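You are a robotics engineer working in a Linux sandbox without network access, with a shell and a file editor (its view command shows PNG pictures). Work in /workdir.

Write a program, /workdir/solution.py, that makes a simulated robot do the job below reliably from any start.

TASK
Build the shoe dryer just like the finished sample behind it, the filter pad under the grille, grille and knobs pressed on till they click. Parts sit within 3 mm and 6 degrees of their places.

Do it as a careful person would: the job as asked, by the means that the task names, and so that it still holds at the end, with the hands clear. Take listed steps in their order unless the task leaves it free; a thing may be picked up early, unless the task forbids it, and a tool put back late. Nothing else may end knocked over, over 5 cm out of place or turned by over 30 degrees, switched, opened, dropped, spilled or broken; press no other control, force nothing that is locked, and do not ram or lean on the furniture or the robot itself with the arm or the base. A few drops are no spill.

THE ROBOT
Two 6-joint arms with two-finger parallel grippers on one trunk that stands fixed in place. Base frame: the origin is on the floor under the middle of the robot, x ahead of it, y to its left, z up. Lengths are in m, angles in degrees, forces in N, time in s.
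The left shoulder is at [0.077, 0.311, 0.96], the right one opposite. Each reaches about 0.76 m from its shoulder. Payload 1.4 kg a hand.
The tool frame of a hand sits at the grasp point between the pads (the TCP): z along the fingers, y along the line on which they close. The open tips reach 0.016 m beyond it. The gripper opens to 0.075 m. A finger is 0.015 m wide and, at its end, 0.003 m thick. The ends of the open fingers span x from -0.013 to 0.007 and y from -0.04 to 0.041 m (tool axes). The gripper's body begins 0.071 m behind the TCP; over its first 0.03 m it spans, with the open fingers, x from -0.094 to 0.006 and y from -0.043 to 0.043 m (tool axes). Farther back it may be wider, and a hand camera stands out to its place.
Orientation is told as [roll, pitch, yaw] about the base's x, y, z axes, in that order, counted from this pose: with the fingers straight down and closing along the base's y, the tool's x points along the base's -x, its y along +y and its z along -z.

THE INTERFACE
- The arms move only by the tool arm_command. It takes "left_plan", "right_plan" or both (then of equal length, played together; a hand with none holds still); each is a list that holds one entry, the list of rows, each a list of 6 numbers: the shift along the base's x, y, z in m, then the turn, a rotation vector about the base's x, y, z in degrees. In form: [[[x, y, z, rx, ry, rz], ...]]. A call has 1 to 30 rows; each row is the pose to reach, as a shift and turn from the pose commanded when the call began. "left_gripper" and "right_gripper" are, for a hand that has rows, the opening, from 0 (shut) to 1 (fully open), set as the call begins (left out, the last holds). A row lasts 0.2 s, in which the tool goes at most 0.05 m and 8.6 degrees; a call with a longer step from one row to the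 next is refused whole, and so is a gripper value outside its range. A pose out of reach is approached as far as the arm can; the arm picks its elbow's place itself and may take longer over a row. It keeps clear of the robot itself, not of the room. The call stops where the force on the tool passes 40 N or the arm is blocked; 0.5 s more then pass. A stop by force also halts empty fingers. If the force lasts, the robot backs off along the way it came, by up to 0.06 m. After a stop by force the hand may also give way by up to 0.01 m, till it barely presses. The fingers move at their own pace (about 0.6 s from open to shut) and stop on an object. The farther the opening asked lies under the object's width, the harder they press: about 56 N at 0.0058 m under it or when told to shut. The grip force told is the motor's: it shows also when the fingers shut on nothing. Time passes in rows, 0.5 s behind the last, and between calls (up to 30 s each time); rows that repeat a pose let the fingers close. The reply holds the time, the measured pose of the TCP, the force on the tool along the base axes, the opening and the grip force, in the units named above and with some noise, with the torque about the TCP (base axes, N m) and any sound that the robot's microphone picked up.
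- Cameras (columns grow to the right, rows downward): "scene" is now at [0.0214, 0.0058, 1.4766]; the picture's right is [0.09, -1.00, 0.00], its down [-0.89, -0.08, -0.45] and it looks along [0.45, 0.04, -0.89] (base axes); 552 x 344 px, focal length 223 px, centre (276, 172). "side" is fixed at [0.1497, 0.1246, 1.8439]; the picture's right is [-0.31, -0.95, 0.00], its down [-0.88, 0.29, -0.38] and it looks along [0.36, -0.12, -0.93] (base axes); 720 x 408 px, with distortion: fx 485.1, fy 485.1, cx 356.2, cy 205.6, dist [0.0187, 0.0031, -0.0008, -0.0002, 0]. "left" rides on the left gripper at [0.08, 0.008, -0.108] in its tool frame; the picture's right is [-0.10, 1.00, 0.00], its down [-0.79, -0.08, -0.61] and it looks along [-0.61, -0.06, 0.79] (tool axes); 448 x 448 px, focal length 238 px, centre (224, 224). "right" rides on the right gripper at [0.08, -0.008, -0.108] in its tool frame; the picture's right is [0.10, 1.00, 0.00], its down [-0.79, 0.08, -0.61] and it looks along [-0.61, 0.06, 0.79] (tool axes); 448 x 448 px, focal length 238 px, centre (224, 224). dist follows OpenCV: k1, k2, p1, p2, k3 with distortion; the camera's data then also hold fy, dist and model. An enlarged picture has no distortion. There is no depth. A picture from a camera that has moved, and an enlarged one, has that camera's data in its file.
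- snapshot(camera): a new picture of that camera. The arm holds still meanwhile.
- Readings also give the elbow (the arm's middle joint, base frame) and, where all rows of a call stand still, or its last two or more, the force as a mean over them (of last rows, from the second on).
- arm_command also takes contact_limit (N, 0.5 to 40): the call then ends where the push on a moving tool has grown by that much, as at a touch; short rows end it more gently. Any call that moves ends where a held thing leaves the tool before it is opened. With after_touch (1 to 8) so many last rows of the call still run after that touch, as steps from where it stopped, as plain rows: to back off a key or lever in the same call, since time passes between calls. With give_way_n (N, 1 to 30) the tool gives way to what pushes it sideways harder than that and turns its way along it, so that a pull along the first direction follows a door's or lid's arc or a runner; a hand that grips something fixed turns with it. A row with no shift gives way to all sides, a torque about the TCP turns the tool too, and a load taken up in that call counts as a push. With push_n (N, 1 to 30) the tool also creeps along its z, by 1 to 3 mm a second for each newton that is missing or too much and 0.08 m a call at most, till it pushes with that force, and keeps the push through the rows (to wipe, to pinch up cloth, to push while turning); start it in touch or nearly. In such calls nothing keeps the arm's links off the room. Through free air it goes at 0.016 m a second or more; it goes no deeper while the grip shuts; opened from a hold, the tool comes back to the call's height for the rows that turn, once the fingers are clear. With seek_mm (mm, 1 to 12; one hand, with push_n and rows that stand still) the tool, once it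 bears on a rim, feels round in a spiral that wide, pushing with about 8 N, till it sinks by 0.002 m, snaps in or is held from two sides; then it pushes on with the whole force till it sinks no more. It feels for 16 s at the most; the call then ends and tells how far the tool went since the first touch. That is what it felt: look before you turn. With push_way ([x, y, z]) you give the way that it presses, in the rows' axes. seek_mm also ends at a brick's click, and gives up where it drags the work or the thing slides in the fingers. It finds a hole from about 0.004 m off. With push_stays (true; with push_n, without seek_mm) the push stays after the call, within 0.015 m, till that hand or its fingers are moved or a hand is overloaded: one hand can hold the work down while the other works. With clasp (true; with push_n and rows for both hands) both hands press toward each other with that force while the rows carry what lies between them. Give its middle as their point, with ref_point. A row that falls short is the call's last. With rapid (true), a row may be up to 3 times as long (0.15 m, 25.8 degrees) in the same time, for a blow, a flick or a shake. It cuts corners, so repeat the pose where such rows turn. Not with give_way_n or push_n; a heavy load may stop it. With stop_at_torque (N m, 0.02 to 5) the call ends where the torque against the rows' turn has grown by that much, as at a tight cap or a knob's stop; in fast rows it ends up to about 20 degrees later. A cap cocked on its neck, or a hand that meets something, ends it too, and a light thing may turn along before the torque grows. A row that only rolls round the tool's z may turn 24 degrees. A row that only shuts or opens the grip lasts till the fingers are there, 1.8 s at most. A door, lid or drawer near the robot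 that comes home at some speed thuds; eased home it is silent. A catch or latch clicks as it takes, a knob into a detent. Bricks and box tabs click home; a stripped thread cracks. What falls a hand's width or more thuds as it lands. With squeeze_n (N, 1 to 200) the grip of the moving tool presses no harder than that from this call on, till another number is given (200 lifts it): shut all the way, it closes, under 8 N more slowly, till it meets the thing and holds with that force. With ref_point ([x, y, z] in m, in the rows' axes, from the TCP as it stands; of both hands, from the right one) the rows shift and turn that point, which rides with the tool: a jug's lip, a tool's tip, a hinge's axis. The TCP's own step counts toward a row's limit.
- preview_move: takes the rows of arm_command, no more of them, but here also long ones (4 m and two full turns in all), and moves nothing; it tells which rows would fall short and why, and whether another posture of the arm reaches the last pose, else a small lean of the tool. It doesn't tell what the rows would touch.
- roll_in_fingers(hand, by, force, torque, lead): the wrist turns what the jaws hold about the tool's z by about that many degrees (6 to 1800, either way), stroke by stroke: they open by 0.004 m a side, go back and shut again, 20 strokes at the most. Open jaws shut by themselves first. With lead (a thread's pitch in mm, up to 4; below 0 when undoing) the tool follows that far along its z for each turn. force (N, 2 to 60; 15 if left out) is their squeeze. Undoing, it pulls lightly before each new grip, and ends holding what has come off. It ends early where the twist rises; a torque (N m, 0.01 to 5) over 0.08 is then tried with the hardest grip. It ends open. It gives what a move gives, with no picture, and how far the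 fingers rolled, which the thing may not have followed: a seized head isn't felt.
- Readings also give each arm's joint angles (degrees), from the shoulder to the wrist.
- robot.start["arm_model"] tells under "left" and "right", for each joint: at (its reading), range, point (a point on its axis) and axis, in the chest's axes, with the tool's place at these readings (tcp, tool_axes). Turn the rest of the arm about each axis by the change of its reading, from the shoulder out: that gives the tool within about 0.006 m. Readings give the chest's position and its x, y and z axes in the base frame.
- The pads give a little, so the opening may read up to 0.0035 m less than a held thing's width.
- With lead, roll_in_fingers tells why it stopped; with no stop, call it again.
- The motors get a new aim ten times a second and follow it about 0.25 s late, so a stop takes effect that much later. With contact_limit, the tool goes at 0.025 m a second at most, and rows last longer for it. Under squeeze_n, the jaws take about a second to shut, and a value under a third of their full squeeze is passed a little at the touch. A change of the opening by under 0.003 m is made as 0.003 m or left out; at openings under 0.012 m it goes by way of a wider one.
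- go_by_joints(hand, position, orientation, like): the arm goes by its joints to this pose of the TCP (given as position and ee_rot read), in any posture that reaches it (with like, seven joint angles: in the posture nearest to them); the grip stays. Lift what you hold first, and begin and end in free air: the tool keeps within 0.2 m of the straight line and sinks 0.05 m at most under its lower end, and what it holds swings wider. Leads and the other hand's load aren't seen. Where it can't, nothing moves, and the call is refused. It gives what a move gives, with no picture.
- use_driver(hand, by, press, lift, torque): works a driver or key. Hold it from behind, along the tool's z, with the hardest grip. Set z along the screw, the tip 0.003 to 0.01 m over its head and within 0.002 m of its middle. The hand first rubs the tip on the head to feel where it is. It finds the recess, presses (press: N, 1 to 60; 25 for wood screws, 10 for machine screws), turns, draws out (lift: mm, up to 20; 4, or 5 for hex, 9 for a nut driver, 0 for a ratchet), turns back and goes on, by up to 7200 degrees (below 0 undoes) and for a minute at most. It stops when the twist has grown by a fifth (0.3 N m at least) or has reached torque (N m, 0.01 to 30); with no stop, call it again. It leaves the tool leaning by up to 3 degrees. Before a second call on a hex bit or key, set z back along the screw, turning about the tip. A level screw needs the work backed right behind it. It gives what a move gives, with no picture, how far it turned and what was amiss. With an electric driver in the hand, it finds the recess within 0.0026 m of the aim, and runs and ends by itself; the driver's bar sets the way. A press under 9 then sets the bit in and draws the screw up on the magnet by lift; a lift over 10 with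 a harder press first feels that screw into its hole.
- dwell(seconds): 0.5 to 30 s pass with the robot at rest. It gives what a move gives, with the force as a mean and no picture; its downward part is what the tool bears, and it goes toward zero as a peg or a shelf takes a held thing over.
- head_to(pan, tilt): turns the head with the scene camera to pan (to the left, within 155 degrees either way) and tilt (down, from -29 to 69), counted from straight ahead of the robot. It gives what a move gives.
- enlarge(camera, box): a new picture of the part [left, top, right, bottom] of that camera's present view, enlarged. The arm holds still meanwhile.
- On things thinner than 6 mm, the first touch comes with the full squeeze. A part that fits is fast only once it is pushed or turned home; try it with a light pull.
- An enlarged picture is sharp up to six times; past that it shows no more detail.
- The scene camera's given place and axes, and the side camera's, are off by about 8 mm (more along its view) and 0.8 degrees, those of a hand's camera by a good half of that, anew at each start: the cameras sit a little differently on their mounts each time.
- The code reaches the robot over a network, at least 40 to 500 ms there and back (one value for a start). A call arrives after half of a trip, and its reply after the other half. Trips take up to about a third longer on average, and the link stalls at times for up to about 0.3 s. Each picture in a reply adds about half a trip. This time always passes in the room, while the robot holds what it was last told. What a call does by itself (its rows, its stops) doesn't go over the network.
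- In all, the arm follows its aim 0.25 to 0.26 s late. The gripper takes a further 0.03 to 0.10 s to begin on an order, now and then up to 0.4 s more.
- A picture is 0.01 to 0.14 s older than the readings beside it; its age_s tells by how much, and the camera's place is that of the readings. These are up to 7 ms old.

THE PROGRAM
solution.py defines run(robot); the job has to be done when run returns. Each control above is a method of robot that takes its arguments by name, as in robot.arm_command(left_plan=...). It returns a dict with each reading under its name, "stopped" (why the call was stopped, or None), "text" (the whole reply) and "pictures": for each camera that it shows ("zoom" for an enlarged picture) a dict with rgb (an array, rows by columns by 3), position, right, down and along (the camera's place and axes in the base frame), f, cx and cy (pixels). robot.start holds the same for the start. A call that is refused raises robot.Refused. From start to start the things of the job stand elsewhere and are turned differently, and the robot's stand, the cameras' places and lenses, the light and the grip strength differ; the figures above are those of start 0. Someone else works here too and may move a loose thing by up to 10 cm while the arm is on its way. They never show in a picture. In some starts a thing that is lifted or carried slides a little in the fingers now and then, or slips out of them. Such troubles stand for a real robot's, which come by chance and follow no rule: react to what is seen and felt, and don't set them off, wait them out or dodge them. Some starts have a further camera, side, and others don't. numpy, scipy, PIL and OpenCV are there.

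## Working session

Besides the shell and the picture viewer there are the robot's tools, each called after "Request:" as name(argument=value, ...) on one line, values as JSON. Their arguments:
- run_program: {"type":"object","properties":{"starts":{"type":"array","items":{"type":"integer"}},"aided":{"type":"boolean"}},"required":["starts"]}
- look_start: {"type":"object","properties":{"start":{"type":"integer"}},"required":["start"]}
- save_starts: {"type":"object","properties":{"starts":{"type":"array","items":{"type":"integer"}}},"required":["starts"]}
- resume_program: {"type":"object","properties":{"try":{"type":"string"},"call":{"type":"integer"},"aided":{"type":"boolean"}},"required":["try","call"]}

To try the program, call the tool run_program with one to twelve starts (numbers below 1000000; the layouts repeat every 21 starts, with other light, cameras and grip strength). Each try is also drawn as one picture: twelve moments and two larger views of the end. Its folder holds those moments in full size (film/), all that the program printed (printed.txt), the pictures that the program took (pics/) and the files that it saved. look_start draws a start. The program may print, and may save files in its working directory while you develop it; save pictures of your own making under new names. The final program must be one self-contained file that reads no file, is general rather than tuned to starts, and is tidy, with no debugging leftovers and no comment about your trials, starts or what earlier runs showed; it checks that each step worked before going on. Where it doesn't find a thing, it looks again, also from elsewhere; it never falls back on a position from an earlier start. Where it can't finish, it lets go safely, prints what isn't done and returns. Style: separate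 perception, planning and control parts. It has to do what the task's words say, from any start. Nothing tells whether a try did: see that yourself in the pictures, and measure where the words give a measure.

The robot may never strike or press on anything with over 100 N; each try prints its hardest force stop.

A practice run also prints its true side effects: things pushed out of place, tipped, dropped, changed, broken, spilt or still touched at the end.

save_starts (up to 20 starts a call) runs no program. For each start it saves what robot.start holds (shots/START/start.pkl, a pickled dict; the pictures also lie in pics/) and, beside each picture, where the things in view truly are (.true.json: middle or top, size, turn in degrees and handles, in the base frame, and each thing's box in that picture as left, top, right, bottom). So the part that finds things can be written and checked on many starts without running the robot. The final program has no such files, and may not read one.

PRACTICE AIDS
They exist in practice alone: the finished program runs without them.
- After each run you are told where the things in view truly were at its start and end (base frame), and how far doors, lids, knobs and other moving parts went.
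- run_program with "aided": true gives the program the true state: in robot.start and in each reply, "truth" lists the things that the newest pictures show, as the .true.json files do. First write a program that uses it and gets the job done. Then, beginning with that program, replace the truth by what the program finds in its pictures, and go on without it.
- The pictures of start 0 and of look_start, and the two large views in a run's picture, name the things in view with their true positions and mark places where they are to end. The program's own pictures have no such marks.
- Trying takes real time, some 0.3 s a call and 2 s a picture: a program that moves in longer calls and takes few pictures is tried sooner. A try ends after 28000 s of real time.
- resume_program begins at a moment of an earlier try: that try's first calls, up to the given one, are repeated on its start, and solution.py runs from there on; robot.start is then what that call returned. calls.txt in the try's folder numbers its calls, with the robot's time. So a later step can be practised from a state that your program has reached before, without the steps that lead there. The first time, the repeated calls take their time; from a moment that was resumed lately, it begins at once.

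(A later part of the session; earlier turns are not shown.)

```bash
cd /workdir && ls -la . src dev runs | head -100 && cat src/a_geometry.py src/b_models.py
```

```text
.:
total 44
drwxr-xr-x  9 agent agent 4096 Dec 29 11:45 .
drwxr-xr-x 22 root  root  4096 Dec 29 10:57 ..
drwxr-xr-x  2 agent agent 4096 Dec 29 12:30 dev
drwxr-xr-x  2 agent agent 4096 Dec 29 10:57 pics
drwxr-xr-x 23 agent agent 4096 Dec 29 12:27 runs
drwxr-xr-x 22 agent agent 4096 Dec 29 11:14 shots
-rw-r--r--  1 agent agent 4829 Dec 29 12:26 solution.py
drwxr-xr-x  2 agent agent 4096 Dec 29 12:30 src
drwxr-xr-x  3 agent agent 4096 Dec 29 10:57 start0
drwxr-xr-x  2 agent agent 4096 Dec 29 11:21 v

dev:
total 70000
drwxr-xr-x 2 agent agent     4096 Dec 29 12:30 .
drwxr-xr-x 9 agent agent     4096 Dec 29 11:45 ..
-rw-r--r-- 1 agent agent    26167 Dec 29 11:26 cams6.pkl
-rw-r--r-- 1 agent agent    26167 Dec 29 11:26 cams6b.pkl
-rw-r--r-- 1 agent agent     1085 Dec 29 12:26 common.py
-rw-r--r-- 1 agent agent      643 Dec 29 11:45 dv.py
-rw-r--r-- 1 agent agent     1072 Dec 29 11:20 e1.py
-rw-r--r-- 1 agent agent      795 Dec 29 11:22 e2.py
-rw-r--r-- 1 agent agent     1336 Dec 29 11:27 e3.py
-rw-r--r-- 1 agent agent      667 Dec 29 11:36 e4.py
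-rw-r--r-- 1 agent agent     1093 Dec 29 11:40 e5.py
-rw-r--r-- 1 agent agent     1657 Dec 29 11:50 e6.py
-rw-r--r-- 1 agent agent     1629 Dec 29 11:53 e7.py
-rw-r--r-- 1 agent agent      487 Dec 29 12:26 e8.py
-rw-r--r-- 1 agent agent      789 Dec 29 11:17 k0.py
-rw-r--r-- 1 agent agent      560 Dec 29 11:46 k1.py
-rw-r--r-- 1 agent agent     1358 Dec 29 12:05 k2.py
-rw-r--r-- 1 agent agent      973 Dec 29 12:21 k3.py
-rw-r--r-- 1 agent agent     1347 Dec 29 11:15 layouts.py
-rw-r--r-- 1 agent agent     4342 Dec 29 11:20 lib0.py
-rw-r--r-- 1 agent agent     3661 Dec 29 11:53 lib1.py
-rw-r--r-- 1 agent agent      853 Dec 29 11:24 m0.py
-rw-r--r-- 1 agent agent     1283 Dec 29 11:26 m1.py
-rw-r--r-- 1 agent agent     1075 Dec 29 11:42 m10.py
-rw-r--r-- 1 agent agent     1161 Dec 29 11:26 m2.py
-rw-r--r-- 1 agent agent     1821 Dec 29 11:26 m3.py
-rw-r--r-- 1 agent agent     2581 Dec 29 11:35 m4.py
-rw-r--r-- 1 agent agent     1064 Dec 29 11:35 m5.py
-rw-r--r-- 1 agent agent     1599 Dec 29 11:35 m6.py
-rw-r--r-- 1 agent agent     1406 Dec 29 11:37 m7.py
-rw-r--r-- 1 agent agent     1688 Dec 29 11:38 m8.py
-rw-r--r-- 1 agent agent      732 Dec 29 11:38 m9.py
-rw-r--r-- 1 agent agent 46168439 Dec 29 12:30 survey.pkl
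-rw-r--r-- 1 agent agent      995 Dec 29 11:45 t1.py
-rw-r--r-- 1 agent agent     1661 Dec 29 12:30 t2.py
-rw-r--r-- 1 agent agent     1045 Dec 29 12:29 t3.py
-rw-r--r-- 1 agent agent     1092 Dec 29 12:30 t4.py
-rw-r--r-- 1 agent agent 25300277 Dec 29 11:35 views7.pkl
-rw-r--r-- 1 agent agent     7982 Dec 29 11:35 vis0.py

runs:
total 92
drwxr-xr-x 23 agent agent 4096 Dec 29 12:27 .
drwxr-xr-x  9 agent agent 4096 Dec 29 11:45 ..
drwxr-xr-x  3 agent agent 4096 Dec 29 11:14 002_start1
drwxr-xr-x  4 agent agent 4096 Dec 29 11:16 003_start0
drwxr-xr-x  4 agent agent 4096 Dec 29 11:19 004_start0
drwxr-xr-x  4 agent agent 4096 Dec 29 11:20 005_start0
drwxr-xr-x  4 agent agent 4096 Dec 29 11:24 006_start0
drwxr-xr-x  4 agent agent 4096 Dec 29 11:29 007_start0
drwxr-xr-x  4 agent agent 4096 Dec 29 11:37 008_start0
drwxr-xr-x  4 agent agent 4096 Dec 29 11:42 009_start0
drwxr-xr-x  4 agent agent 4096 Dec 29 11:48 010_start0
drwxr-xr-x  4 agent agent 4096 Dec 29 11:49 011_start0
drwxr-xr-x  4 agent agent 4096 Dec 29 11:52 012_start0
drwxr-xr-x  4 agent agent 4096 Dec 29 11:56 013_start0
drwxr-xr-x  4 agent agent 4096 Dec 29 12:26 014_start0
drwxr-xr-x  4 agent agent 4096 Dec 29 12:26 014_start3
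drwxr-xr-x  4 agent agent 4096 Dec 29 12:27 015_start1
drwxr-xr-x  4 agent agent 4096 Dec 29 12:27 015_start12
drwxr-xr-x  4 agent agent 4096 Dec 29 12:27 015_start13
drwxr-xr-x  4 agent agent 4096 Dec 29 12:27 015_start15
drwxr-xr-x  4 agent agent 4096 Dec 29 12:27 015_start16
drwxr-xr-x  4 agent agent 4096 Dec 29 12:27 015_start18
drwxr-xr-x  4 agent agent 4096 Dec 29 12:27 015_start24

src:
total 40
drwxr-xr-x 2 agent agent  4096 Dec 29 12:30 .
drwxr-xr-x 9 agent agent  4096 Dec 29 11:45 ..
-rw-r--r-- 1 agent agent  3762 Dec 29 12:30 a_geometry.py
-rw-r--r-- 1 agent agent  7668 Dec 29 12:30 b_models.py
-rw-r--r-- 1 agent agent 10427 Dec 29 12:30 c_edges.py
-rw-r--r-- 1 agent agent  7312 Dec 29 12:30 d_finding.py
"""Builds the shoe dryer like the finished sample that stands behind it.

The file has five parts: geometry, models, perception, planning and control.
Poses are 4x4 matrices and lengths are in metres, except for the shape tables, which are in millimetres.
"""
import itertools
from dataclasses import dataclass, field
from functools import cached_property

import cv2
import numpy as np
from scipy.optimize import least_squares
from scipy.spatial import ConvexHull
from scipy.spatial.transform import Rotation

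# ======================================================================================================
# Geometry
# ======================================================================================================

MM = 1e-3
DEG = np.pi / 180


def rot(axis, angle):
    """Pose that turns about axis 0, 1 or 2. An array of angles gives an array of poses."""
    angle = np.asarray(angle, float)
    out = np.zeros(angle.shape + (4, 4))
    i, j = (axis + 1) % 3, (axis + 2) % 3
    out[..., axis, axis] = out[..., 3, 3] = 1
    out[..., i, i] = out[..., j, j] = np.cos(angle)
    out[..., j, i] = np.sin(angle)
    out[..., i, j] = -out[..., j, i]
    return out


def pose(turn=np.eye(3), place=(0, 0, 0)):
    out = np.eye(4)
    out[:3, :3], out[:3, 3] = turn, place
    return out


def shift(x=0.0, y=0.0, z=0.0):
    return pose(place=(x, y, z))


def inv(T):
    return np.linalg.inv(T)


def apply(T, points):
    """Points carried by a pose, or by each of an array of poses."""
    return points @ np.swapaxes(T[..., :3, :3], -1, -2) + T[..., None, :3, 3]


def twist(x):
    """Pose from a shift and a rotation vector."""
    return pose(Rotation.from_rotvec(x[3:]).as_matrix(), x[:3])


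def untwist(T):
    return np.r_[T[:3, 3], Rotation.from_matrix(T[:3, :3]).as_rotvec()]


def difference(A, B):
    """Shift and rotation vector, along the outer frame's axes, that lead from pose A to pose B."""
    return np.r_[B[:3, 3] - A[:3, 3], Rotation.from_matrix(B[:3, :3] @ A[:3, :3].T).as_rotvec()]


def moved(T, step):
    """The inverse of difference: T shifted and turned about its own origin, along the outer frame's axes."""
    return pose(Rotation.from_rotvec(step[3:]).as_matrix() @ T[:3, :3], T[:3, 3] + step[:3])


def norm(v):
    return np.linalg.norm(v, axis=-1)


def unit(v):
    return v / (norm(v)[..., None] + 1e-12)


def turn_between(a, b):
    """Rotation vector of the shortest turn that takes direction a to direction b."""
    axis = np.cross(a, b) + [1e-12, 0, 0]
    return unit(axis / norm(axis)) * np.arctan2(norm(axis), np.dot(a, b))


def spread(mm, degrees):
    """Six standard deviations of a pose, from one or three values each for the shift and the turn."""
    return np.r_[np.broadcast_to(mm, 3) * MM, np.broadcast_to(degrees, 3) * DEG]


def rect(w, d, z, x=0.0, y=0.0):
    return np.array([[x + i * w / 2, y + j * d / 2, z] for i, j in ((-1, -1), (1, -1), (1, 1), (-1, 1))])


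def cuboid(w, d, z0, z1, x=0.0, y=0.0):
    return np.vstack([rect(w, d, z0, x, y), rect(w, d, z1, x, y)])


def cylinder(r, z0, z1, x=0.0, y=0.0, sides=32):
    a = np.arange(sides) * 2 * np.pi / sides
    return np.vstack([np.c_[x + r * np.cos(a), y + r * np.sin(a), np.full(sides, z)] for z in (z0, z1)])


def prism(profile, width, axis):
    """A plane profile drawn out to both sides along axis 0 or 1."""
    return np.vstack([np.insert(np.array(profile, float), axis, side * width / 2, axis=1) for side in (-1, 1)])


def rounded(corners, radius):
    """Points whose hull is that of the corners, grown by the radius."""
    ball = [v for v in itertools.product((-1, -0.45, 0, 0.45, 1), repeat=3) if max(map(abs, v)) == 1]
    return (corners[:, None] + radius * unit(np.array(ball, float))).reshape(-1, 3)


# ======================================================================================================
# Models: the parts, the dryer base and the robot
# ======================================================================================================


class Shape:
    """Convex solids and dark markings (given in mm), kept as the edges that a camera can see of them.

    Edges of `sharp` solids show as creases too, those of `smooth` ones only as outlines.
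    `lines` and `dark` hold (polygon, face normal) pairs.
    """

    def __init__(self, sharp=(), smooth=(), lines=(), dark=()):
        ends, normals, creases = [], [], []
        self.solids, self.planes = [], []
        for points, has_creases in [(p, True) for p in sharp] + [(p, False) for p in smooth]:
            hull = ConvexHull(points * MM)
            faces = hull.equations
            self.solids.append(hull.points[hull.vertices])
            self.planes.append(faces[np.unique(faces.round(4), axis=0, return_index=True)[1]])
            for a, (corners, neighbours) in enumerate(zip(hull.simplices, hull.neighbors)):
                for k, b in enumerate(neighbours):
                    bend = faces[a, :3] @ faces[b, :3]
                    if b > a and bend < 0.99999:
                        ends.append(hull.points[np.delete(corners, k)])
                        normals.append([faces[a, :3], faces[b, :3]])
                        creases.append(has_creases and bend < 0.8)
        plain_edges = len(ends) + sum(len(polygon) for polygon, _ in lines)
        for polygon, normal in [*lines, *dark]:
            if np.cross(polygon[1] - polygon[0], polygon[2] - polygon[1]) @ normal < 0:
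                polygon = polygon[::-1]
            for a, b in zip(polygon, np.roll(polygon, -1, axis=0)):
                ends.append([a * MM, b * MM])
                normals.append([normal, normal])
                creases.append(True)
        self.ends, self.normals, self.crease = np.array(ends), np.array(normals, float), np.array(creases)
        self.marking = np.arange(len(ends)) >= plain_edges
        self.points = np.vstack(self.solids)
        self.low, self.high = self.points.min(0), self.points.max(0)
        self.middle = (self.low + self.high) / 2
        self.radius = norm(self.points - self.middle).max()


UP = (0, 0, 1)
SPIGOT = 14          # height of a duct's narrow top, which a nozzle's collar slips over
BASE_HEIGHT = 50
SOCKET_DEPTH = 20

# The base's frame lies in the middle of its top: x to the right and y to the back, seen from the front.
DUCT_SOCKETS = [(x, 30.25) for x in (-93, -31, 31, 93)]
WELL, SLOT = (-70, -31.35), (0, -31.35)
PINS = [(48, -31.35), (98, -31.35)]
OPENINGS = [(38.4, 30.4, *p) for p in DUCT_SOCKETS] + [(67, 39, *WELL), (22.6, 34.7, *SLOT)]
BASE = Shape(sharp=[cuboid(249.6, 123.2, -BASE_HEIGHT, 0)],
             smooth=[cylinder(2.9, 0, 12, *p, sides=12) for p in PINS],
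             dark=[(rect(w, d, 0.3, x, y), UP) for w, d, x, y in OPENINGS])


def duct_shape(height):
    body = np.vstack([rect(29.2, 21.2, 0), cuboid(32, 24, 2.8, height - SPIGOT)])
    return Shape(sharp=[body, cuboid(26, 18, height - SPIGOT, height)], dark=[(rect(23, 15, height), UP)])


def shoe_shape():
    profile = [(9.8, 17), (-9.7, 17), (-31, 31.5), (-31, 38.5), (-28, 42.7), (5.7, 42.7), (9.8, 37.7)]
    return Shape(sharp=[cuboid(34, 26, 0, 16)], smooth=[rounded(prism(profile, 28, 0), 3)],
                 dark=[(rect(20, 2.4, 46, 0, 6 * i - 23), UP) for i in range(5)])


def mitten_shape():
    half = [(14.4, 18.3), (17.9, 35.8), (15.1, 50.2), (9.6, 55)]
    head = rounded(prism(half + [(-x, z) for x, z in half], 15.8, 1), 3)
    vents = [(rect(2.4, 23.2, side * 11.2, 6 * i - 9, 37.5)[:, [0, 2, 1]], (0, side, 0))
             for side in (-1, 1) for i in range(4)]
    return Shape(sharp=[cuboid(34, 26, 0, 15.8)], smooth=[head], dark=vents)


def block_shape(w, d, h, r):
    return Shape(smooth=[rounded(cuboid(w - 2 * r, d - 2 * r, r, h - r), r)])


def grille_shape():
    return Shape(sharp=[cuboid(72, 44, 0, 12)], lines=[(rect(58.2, 30, 12), UP)])


@dataclass(eq=False)
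class Kind:
    """A kind of part. Its frame lies in the middle of its foot, z upward."""
    name: str
    shape: Shape
    colour: str
    grips: list            # (pinch point in mm, closing direction as degrees from x, width in mm)
    turns: int = 2         # it looks the same after a full turn divided by this
    flips: bool = False    # it looks the same upside down
    entry: float = 0       # mm that it slides in or on before it is seated
    squeeze: float = 200
    clicks: bool = False

    @cached_property
    def twins(self):
        """Poses in its own frame in which it looks the same."""
        flip = shift(z=self.shape.high[2]) @ rot(0, np.pi)
        turns = rot(2, np.arange(self.turns) * 2 * np.pi / self.turns)
        return np.concatenate([turns, turns @ flip]) if self.flips else turns

    @cached_property
    def rests(self):
        """The ways in which it can lie on a level top with its middle over the origin, upright first."""
        shape, ups = self.shape, [np.array(UP, float)]
        hull = ConvexHull(shape.points)
        centre = np.mean([solid.mean(0) for solid in shape.solids], axis=0)
        depth = -(hull.equations @ np.r_[centre, 1])
        for k in np.argsort(depth):
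            up = -hull.equations[k, :3]
            lowest_nearby = depth[hull.equations[:, :3] @ up < -0.97].min() > depth[k] - 1e-6
            under = (hull.equations @ np.r_[centre - depth[k] * up, 1]).max() < 1e-5
            if under and lowest_nearby and (self.twins[:, :3, :3] @ up @ np.array(ups).T).max() < 0.93:
                ups.append(up)
        turned = [twist(np.r_[0, 0, 0, turn_between(up, UP)]) for up in ups]
        return [shift(*-(T[:2, :3] @ shape.middle), -apply(T, shape.points)[:, 2].min()) @ T for T in turned]


def across(point, *widths):
    return [(point, angle, width) for angle, width in zip((0, 90), widths)]


def knob(name, colour):
    grips = [((0, 0, 12), angle, 27.6) for angle in range(0, 180, 30)]
    return Kind(name, Shape(sharp=[cylinder(13.8, 0, 18)]), colour, grips, turns=12, entry=11, clicks=True)


LONG_DUCT = Kind("long duct", duct_shape(134), "grey", across((0, 0, 100), 32, 24) + across((0, 0, 76), 32, 24), entry=20)
SHORT_DUCT = Kind("short duct", duct_shape(94), "grey", across((0, 0, 60), 32, 24), entry=20)
SHOE = Kind("shoe nozzle", shoe_shape(), "orange", [((0, -3, 27), 0, 34), ((0, -10.5, 31), 90, 47)], turns=1, entry=14)
MITTEN = Kind("mitten nozzle", mitten_shape(), "teal", across((0, 0, 32), 42, 22), entry=14)
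PAD = Kind("filter pad", block_shape(60, 32, 18, 2.2), "yellow", across((0, 0, 16.5), 60, 32), flips=True, entry=20,
           squeeze=8)
CEDAR = Kind("cedar block", block_shape(16, 28, 45, 1.6), "brown", across((0, 0, 33), 16, 28), flips=True, entry=20)
GRILLE = Kind("filter grille", grille_shape(), "grey", across((0, 0, 11), 72, 44), entry=2, clicks=True)
HEAT_KNOB, TIMER_KNOB = knob("heat knob", "red"), knob("timer knob", "blue")
DRYER_BASE = Kind("dryer base", BASE, "white", [], turns=1)

# Boxes of hue (degrees), saturation and value, in pictures that are balanced on the white base.
COLOURS = {
    "orange": [((16, 34), (0.62, 1), (0.25, 1))],
    "teal": [((172, 202), (0.35, 1), (0.04, 1))],
    "yellow": [((44, 68), (0.4, 1), (0.2, 1))],
    "brown": [((6, 23), (0.42, 1), (0.05, 0.9))],
    "red": [((-20, 7), (0.45, 1), (0.08, 1))],
    "blue": [((207, 245), (0.4, 1), (0.1, 1))],
    "grey": [((-180, 180), (0, 0.17), (0, 0.6)), ((190, 290), (0, 0.45), (0, 0.72))],
    "white": [((-180, 180), (0, 0.17), (0.45, 1))],
}
```

```bash
cd /workdir && cat src/c_edges.py src/d_finding.py
```

```text
# ======================================================================================================
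# Perception: fitting a shape's edges to a picture
# ======================================================================================================


def camera_pose(picture):
    return pose(np.array([picture["right"], picture["down"], picture["along"]]).T, picture["position"])


def intrinsics(f, centre):
    return np.array([[f, 0, centre[0]], [0, f, centre[1]], [0, 0, 1]])


class View:
    """A picture, with the pose T that its camera is believed to have had."""

    def __init__(self, rgb, f, centre, T, shown=None):
        self.rgb, self.f, self.centre, self.T = rgb, f, np.asarray(centre), T
        self.shown = np.ones(rgb.shape[:2], np.uint8) if shown is None else shown
        self.size = np.array(rgb.shape[1::-1])
        self.image = cv2.GaussianBlur(rgb.astype(np.float32), (0, 0), 0.8)
        self.cache = {}

    @classmethod
    def of(cls, picture, T):
        return cls(picture["rgb"], picture["f"], (picture["cx"] - 0.5, picture["cy"] - 0.5), T)

    def facing(self, point, radius, size):
        """The part of the view within the radius round a point, as a camera aimed at that point would see it."""
        way = point - self.T[:3, 3]
        T = moved(self.T, np.r_[0, 0, 0, turn_between(self.T[:3, 2], way)])
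        f, centre = size / 2 * norm(way) / radius, np.full(2, (size - 1) / 2)
        source = intrinsics(self.f, self.centre) @ self.T[:3, :3].T @ T[:3, :3] @ inv(intrinsics(f, centre))
        image = cv2.GaussianBlur(self.rgb, (0, 0), 0.4 * self.f / f) if self.f > 1.5 * f else self.rgb
        flags = cv2.INTER_LINEAR | cv2.WARP_INVERSE_MAP
        rgb = cv2.warpPerspective(image, source, (size, size), flags=flags, borderMode=cv2.BORDER_REPLICATE)
        return View(rgb, f, centre, T, cv2.warpPerspective(self.shown, source, (size, size), flags=flags))

    def pixels(self, points, T=np.eye(4)):
        p = apply(inv(self.T) @ T, points)
        return p[..., :2] / np.maximum(p[..., 2:], 1e-3) * self.f + self.centre

    def rays(self, pixels):
        flat = (np.asarray(pixels, float) - self.centre) / self.f
        return np.concatenate([flat, np.ones(flat.shape[:-1] + (1,))], -1) @ self.T[:3, :3].T

    def on_level(self, pixels, z):
        """Where the pixels' rays meet the level plane at height z."""
        rays = self.rays(pixels)
        return self.T[:3, 3] + rays * (z - self.T[2, 3]) / np.minimum(rays[..., 2:], -1e-3)

    def holds(self, pixels, border=4):
        return ((pixels > border) & (pixels < self.size - 1 - border)).all(-1)


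def likeness(view, colour):
    """For each pixel, from 0 to 1, how well it matches a colour."""
    if colour not in view.cache:
        hue, saturation, value = cv2.split(cv2.cvtColor(view.image / 255, cv2.COLOR_RGB2HSV))
        saturation *= value / (value + 0.02)
        match = 0
        for (h0, h1), (s0, s1), (v0, v1) in COLOURS[colour]:
            beyond = [(abs((hue - (h0 + h1) / 2 + 180) % 360 - 180) - (h1 - h0) / 2) / 6 - (h1 - h0 == 360),
                      (s0 - saturation) / 0.14 - (s0 == 0), (saturation - s1) / 0.14 - (s1 == 1),
                      (v0 - value) / 0.1 - (v0 == 0), (value - v1) / 0.14 - (v1 == 1)]
            match = np.maximum(match, np.clip(0.5 - np.maximum.reduce(beyond), 0, 1))
        view.cache[colour] = match.astype(np.float32)
    return view.cache[colour]


def silhouette(view, things):
    """Mask of the pixels that (shape, pose) pairs cover."""
    mask = np.zeros(view.rgb.shape[:2], np.uint8)
    for shape, T in things:
        for solid in shape.solids:
            if apply(inv(view.T) @ T, solid)[:, 2].min() > 0.005:
                corners = np.clip(view.pixels(solid, T), -2e4, 2e4)
                cv2.fillConvexPoly(mask, cv2.convexHull((corners * 16).astype(np.int32)), 1, shift=4)
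    return mask


def grown(mask, by):
    disc = cv2.getStructuringElement(cv2.MORPH_ELLIPSE, (2 * abs(by) + 1,) * 2)
    return (cv2.dilate if by > 0 else cv2.erode)(mask, disc)


def lookup(image, pixels):
    x, y = pixels[..., 0].astype(np.float32), pixels[..., 1].astype(np.float32)
    return cv2.remap(image, x, y, cv2.INTER_LINEAR, borderMode=cv2.BORDER_REPLICATE)


def hidden(points, eye, shape):
    """Which points a shape hides from the eye, all in the shape's frame."""
    way, length = unit(eye - points), norm(eye - points)
    out = np.zeros(len(points), bool)
    along = ((shape.middle - points) * way).sum(1, keepdims=True)
    near = np.flatnonzero(norm(points + along * way - shape.middle) < shape.radius)
    for planes in shape.planes if len(near) else ():
        height = points[near] @ planes[:, :3].T + planes[:, 3] + 5e-5
        slope = way[near] @ planes[:, :3].T
        t = -height / np.where(abs(slope) < 1e-9, 1e-9, slope)
        enter, leave = np.where(slope <= -1e-9, t, -9).max(1), np.where(slope > -1e-9, t, 9).min(1)
        out[near] |= np.maximum(enter, 6e-4) < np.minimum(leave, length[near])
    return out


@dataclass
class EdgePoints:
    points: np.ndarray    # in the shape's frame
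    pixels: np.ndarray
    normals: np.ndarray   # in the picture: into a marking, out of an outline
    outline: np.ndarray
    marking: np.ndarray


def edge_points(shape, T, view, others=(), gap=5, most=500):
    """Points along those edges of a shape that the view shows; `others` are (shape, pose) pairs in the way."""
    eye = (inv(T) @ view.T)[:3, 3]
    facing = np.einsum("ekj,ej->ek", shape.normals, eye - shape.ends[:, 0]) > 0
    outline = facing[:, 0] != facing[:, 1]
    edges = np.flatnonzero(outline | (facing[:, 0] & shape.crease))
    ahead = (apply(inv(view.T) @ T, shape.ends[edges])[..., 2] > 0.01).all(1)
    ends = view.pixels(shape.ends[edges], T)
    length = np.minimum(norm(ends[:, 1] - ends[:, 0]), 3000) * ahead
    total = np.r_[0, np.cumsum(length)]
    at = np.arange(gap / 2, total[-1], gap)
    k = np.searchsorted(total, at) - 1
    edges, share = edges[k], ((at - total[k]) / length[k])[:, None]
    points = shape.ends[edges, 0] * (1 - share) + shape.ends[edges, 1] * share
    keep = np.flatnonzero(view.holds(view.pixels(points, T)))
    keep = keep[::1 + len(keep) // most]
    keep = keep[~hidden(points[keep], eye, shape)]
    for other, where in others:
        X = inv(where) @ T
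        keep = keep[~hidden(apply(X, points[keep]), apply(X, eye[None])[0], other)]
    edges, points = edges[keep], points[keep]
    pixels = view.pixels(points, T)
    tangent = unit(view.pixels(points + 1e-4 * unit(shape.ends[edges, 1] - shape.ends[edges, 0]), T) - pixels)
    normals = np.c_[tangent[:, 1], -tangent[:, 0]]
    outward = view.pixels(points + 1e-4 * shape.normals[edges].sum(1), T) - pixels
    normals[outline[edges] & ((outward * normals).sum(1) < 0)] *= -1
    return EdgePoints(points, pixels, normals, outline[edges], shape.marking[edges])


def find_edges(view, seen, reach, colour=None):
    """For each edge point: how far along its normal the likeliest edge lies, and how clear it is (0 to 1)."""
    steps = np.arange(-np.ceil(2 * reach) - 3, np.ceil(2 * reach) + 4)
    line = seen.pixels[:, None] + steps[:, None] * seen.normals[:, None]
    aside = 1.5 * seen.normals[:, None, ::-1] * [-1, 1]
    profile = sum(lookup(view.image, line + k * aside) for k in (-1, 0, 1)) / 3
    change = profile[:, 2:] - profile[:, :-2]
    slope = norm(change)
    slope[seen.marking[:, None] & (change.sum(2) > 0)] = 0
    peaks = np.zeros_like(slope)
    peaks[:, 1:-1] = slope[:, 1:-1] * ((slope[:, 1:-1] >= slope[:, 2:]) & (slope[:, 1:-1] > slope[:, :-2]))
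    strength = np.maximum(peaks * 14 / np.sqrt(norm(profile[:, 1:-1]) + 60) - 5, 0)
    clear = np.minimum(strength / 25, 1)
    merit = np.sqrt(strength) * np.exp(-0.5 * (steps[1:-1] / reach) ** 2)
    if colour:
        inside = lookup(likeness(view, colour), line[:, 1:-1] - 2.5 * seen.normals[:, None])
        fitting = np.where(seen.marking[:, None], 1, 0.15 + 0.85 * inside)
        merit, clear = merit * fitting, clear * fitting
    i, k = np.arange(len(merit)), merit.argmax(1).clip(1, merit.shape[1] - 2)
    a, b, c = slope[i, k - 1], slope[i, k], slope[i, k + 1]
    return steps[k + 1] + np.clip(0.5 * (a - c) / np.minimum(a - 2 * b + c, -1e-6), -0.5, 0.5), clear[i, k]


def edge_jacobian(view, T, points, normals):
    """Pixels that each point moves along its normal for a twist of the shape in its own frame."""
    M = inv(view.T) @ T
    p = apply(M, points)
    pull = np.c_[normals, -(normals * p[:, :2] / p[:, 2:]).sum(1)] * view.f / p[:, 2:] @ M[:3, :3]
    return np.c_[pull, np.cross(points, pull)]


@dataclass
class Fit:
    T: np.ndarray
    quality: float = 0.0   # share of the edge points that lie on an edge of the picture
    count: int = 0
    information: np.ndarray = field(default_factory=lambda: np.zeros((6, 6)))


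def fit_shape(shape, guess, sigma, views, others=(), colour=None, start=None, reaches=(6, 4, 3, 2, 1.5)):
    """The pose near the guess (standard deviations sigma, in the shape's frame) that fits the views best."""
    T = guess if start is None else start
    prior = np.diag(1 / np.asarray(sigma) ** 2) if np.ndim(sigma) == 1 else inv(sigma)
    result = Fit(T)
    for reach in reaches:
        matches = []
        for view in views:
            seen = edge_points(shape, T, view, others)
            if len(seen.points) >= 5:
                offset, clear = find_edges(view, seen, reach, colour)
                matches.append((view, seen, seen.pixels + offset[:, None] * seen.normals, clear))
        if not matches:
            return Fit(T)
        for softness in (0.8, 0.6, 0.45):
            information, pull, hits = np.zeros((6, 6)), -prior @ untwist(inv(guess) @ T), []
            for view, seen, targets, clear in matches:
                miss = ((targets - view.pixels(seen.points, T)) * seen.normals).sum(1)
                J = edge_jacobian(view, T, seen.points, seen.normals)
                weight = clear / (1 + (miss / (reach * softness)) ** 2) ** 2 / 4
                information += J.T @ (J * weight[:, None])
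                pull += J.T @ (weight * miss)
                hits.append(np.minimum(3 * clear, 1) * (abs(miss) < 1.3))
            T = T @ twist(np.linalg.solve(prior + information, pull))
        hits = np.concatenate(hits)
        result = Fit(T, float(hits.mean()), len(hits), information)
    return result


# ======================================================================================================
# Perception: finding things
# ======================================================================================================


def middle_of(shape, T):
    return T[:3, :3] @ shape.middle + T[:3, 3]


def edge_layers(view):
    """Eight maps of how clear an edge of each direction is, smeared so that a near miss still counts."""
    dx, dy = cv2.Sobel(view.image, -1, 1, 0) / 8, cv2.Sobel(view.image, -1, 0, 1) / 8
    xx, xy, yy = (dx * dx).sum(2), (dx * dy).sum(2), (dy * dy).sum(2)
    size = np.sqrt(xx + yy) * 14 / np.sqrt(norm(view.image) + 60)
    clear, angle = size / (size + 10), 0.5 * np.arctan2(2 * xy, xx - yy)
    layers = [grown(clear * np.cos(angle - k * np.pi / 8) ** 8, 1) for k in range(8)]
    return [np.where(view.shown, cv2.GaussianBlur(layer, (0, 0), 0.9), 0.25) for layer in layers]


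def scan(kind, poses, view, reach, others=(), level=True, best=3):
    """Slides each pose by up to `reach` across the view and returns the likeliest results.

    With `level` the poses keep their height, else their distance from the camera.
    """
    shape, middle = kind.shape, middle_of(kind.shape, poses[0])
    distance = norm(middle - view.T[:3, 3])
    pixel = np.clip(shape.radius / 32, 0.7 * MM, 2 * MM)
    radius = shape.radius * distance / max(distance - shape.radius, distance / 2) + 6 * pixel
    window = view.facing(middle, radius + reach, int(2 * (radius + reach) / pixel))
    span = int(reach / pixel) + 1
    colour = np.where(window.shown, likeness(window, kind.colour), 0.4)
    layers = np.pad(np.array(edge_layers(window) + [colour], np.float32), ((0, 0), (span, span), (span, span)), "edge")
    slid = np.lib.stride_tricks.sliding_window_view(layers, (2 * span + 1,) * 2, axis=(1, 2))

    def mean(layer, pixels):
        x, y = np.clip(pixels.round().astype(int), 0, window.size - 1).T
        return slid[layer, y, x].mean(0) if len(x) else 0

    results = []
    for T in poses:
        seen = edge_points(shape, T, window, others, gap=4, most=150)
        if len(seen.points) < 8:
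            continue
        rim, outward = seen.pixels[seen.outline], seen.normals[seen.outline]
        direction = np.round(np.arctan2(seen.normals[:, 1], seen.normals[:, 0]) * 8 / np.pi).astype(int) % 8
        score = mean(direction, seen.pixels) + 0.5 * mean(8, rim - 3 * outward) - 0.35 * mean(8, rim + 3 * outward)
        y, x = np.unravel_index(score.argmax(), score.shape)
        here = middle_of(shape, T)
        pixels = window.pixels(here[None]) + [x - span, y - span]
        there = window.on_level(pixels, here[2]) if level else view.T[:3, 3] + unit(window.rays(pixels)) * norm(here - view.T[:3, 3])
        results.append((score.max(), shift(*there[0] - here) @ T))
    return [T for _, T in sorted(results, key=lambda result: -result[0])[:best]]


def colour_agreement(kind, T, view, others=()):
    """From 0 to 1: the part's colour should fill its silhouette and end at its outline."""
    shape = kind.shape
    window = view.facing(middle_of(shape, T), 1.25 * shape.radius + 5 * MM, 128)
    own, known = silhouette(window, [(shape, T)]), grown(silhouette(window, others), 1)
    away = norm(middle_of(shape, T) - view.T[:3, 3])
    nearer = [(s, X) for s, X in others if hidden(apply(inv(X) @ T, shape.points), (inv(X) @ view.T)[:3, 3], s).any()]
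    inside = (grown(own, -2) & window.shown & ~grown(silhouette(window, nearer), 1)) > 0
    around = (grown(own, 6) & ~grown(own, 2) & window.shown & ~known) > 0
    colour = likeness(window, kind.colour)
    if inside.sum() < 0.25 * grown(own, -2).sum() or not inside.any():
        return 0.0
    return float(colour[inside].mean() * (1 - (colour[around].mean() if around.any() else 0)))


@dataclass
class Finding:
    kind: Kind
    T: np.ndarray
    score: float = 0.0
    fit: Fit = None


def own_axes(T, sigma):
    """Covariance in the frame T of errors whose standard deviations are given along the outer frame's axes."""
    turn = np.kron(np.eye(2), T[:3, :3])
    return turn.T @ np.diag(sigma ** 2) @ turn


def locate(kind, poses, view, reach, sigma, others=(), level=True, best=3):
    """The pose that the view bears out best, starting from rough poses; sigma is along the world's axes."""
    found = Finding(kind, poses[0])
    for T in scan(kind, poses, view, reach, others, level, best):
        pixels_per_mm = view.f * MM / norm(middle_of(kind.shape, T) - view.T[:3, 3])
        reaches = [r for r in (14, 9, 6) if r < 4 * pixels_per_mm] + [4, 3, 2, 1.5]
        fit = fit_shape(kind.shape, T, own_axes(T, sigma), [view], others, kind.colour, reaches=reaches)
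        score = (fit.quality + colour_agreement(kind, fit.T, view, others)) / 2
        if score > found.score:
            found = Finding(kind, fit.T, score, fit)
    return found


def resting_poses(kind, rest, pixel, level, view):
    """A part lying in one way on a level top, seen at a pixel, in all its directions."""
    height = level + middle_of(kind.shape, rest)[2]
    x, y, _ = view.on_level([pixel], height)[0]
    same = np.sum((rest @ kind.twins @ inv(rest))[:, 2, 2] > 0.99)
    return shift(x, y, level) @ rot(2, np.arange(0, 360 / same - 1, 15) * DEG) @ rest


def seeds(view, colour, free, scale, most):
    """The middles of the patches of a colour within the mask `free`, which the caller may shrink meanwhile."""
    taken = np.zeros_like(free)
    for _ in range(most):
        density = cv2.blur(likeness(view, colour) * (free & ~taken), (scale, scale))
        _, peak, _, pixel = cv2.minMaxLoc(cv2.blur(density, (scale, scale)))
        if peak < 0.3:
            return
        cv2.circle(taken, pixel, int(1.3 * scale), 1, -1)
        yield pixel


ON_A_TOP = spread([6, 6, 1], [0.5, 0.5, 10])


def find_parts(view, wanted, region, levels, known):
    """Finds parts of the wanted kinds in a masked region of a view. `known` holds (shape, pose) pairs."""
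    found, free = [], region & ~grown(silhouette(view, [thing for thing in known if thing[0] is not BASE]), 2)
    scale = int(14 * MM * view.f / norm(view.on_level([view.size / 2], levels[0])[0] - view.T[:3, 3]))
    for colour in COLOURS:
        kinds = [kind for kind in dict.fromkeys(wanted) if kind.colour == colour]
        needed, good = sum(kind in kinds for kind in wanted), 0
        for pixel in seeds(view, colour, free, scale, 3 * needed + 4 if kinds else 0):
            others = known + [(f.kind.shape, f.T) for f in found]
            best = Finding(None, None)
            for level, fallen in itertools.product(levels, (False, True)):
                for kind in kinds if best.score < 0.85 else ():
                    for rest in kind.rests[1:] if fallen else kind.rests[:1]:
                        poses = resting_poses(kind, rest, pixel, level, view)
                        finding = locate(kind, poses, view, kind.shape.radius * 0.8 + 5 * MM, ON_A_TOP, others, best=2)
                        best = max(best, finding, key=lambda f: f.score)
            if best.score > 0.6:
                found.append(best)
                free &= ~grown(silhouette(view, [(best.kind.shape, best.T)]), 2)
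                good += best.score > 0.8
            if good >= needed:
                break
    return found
```

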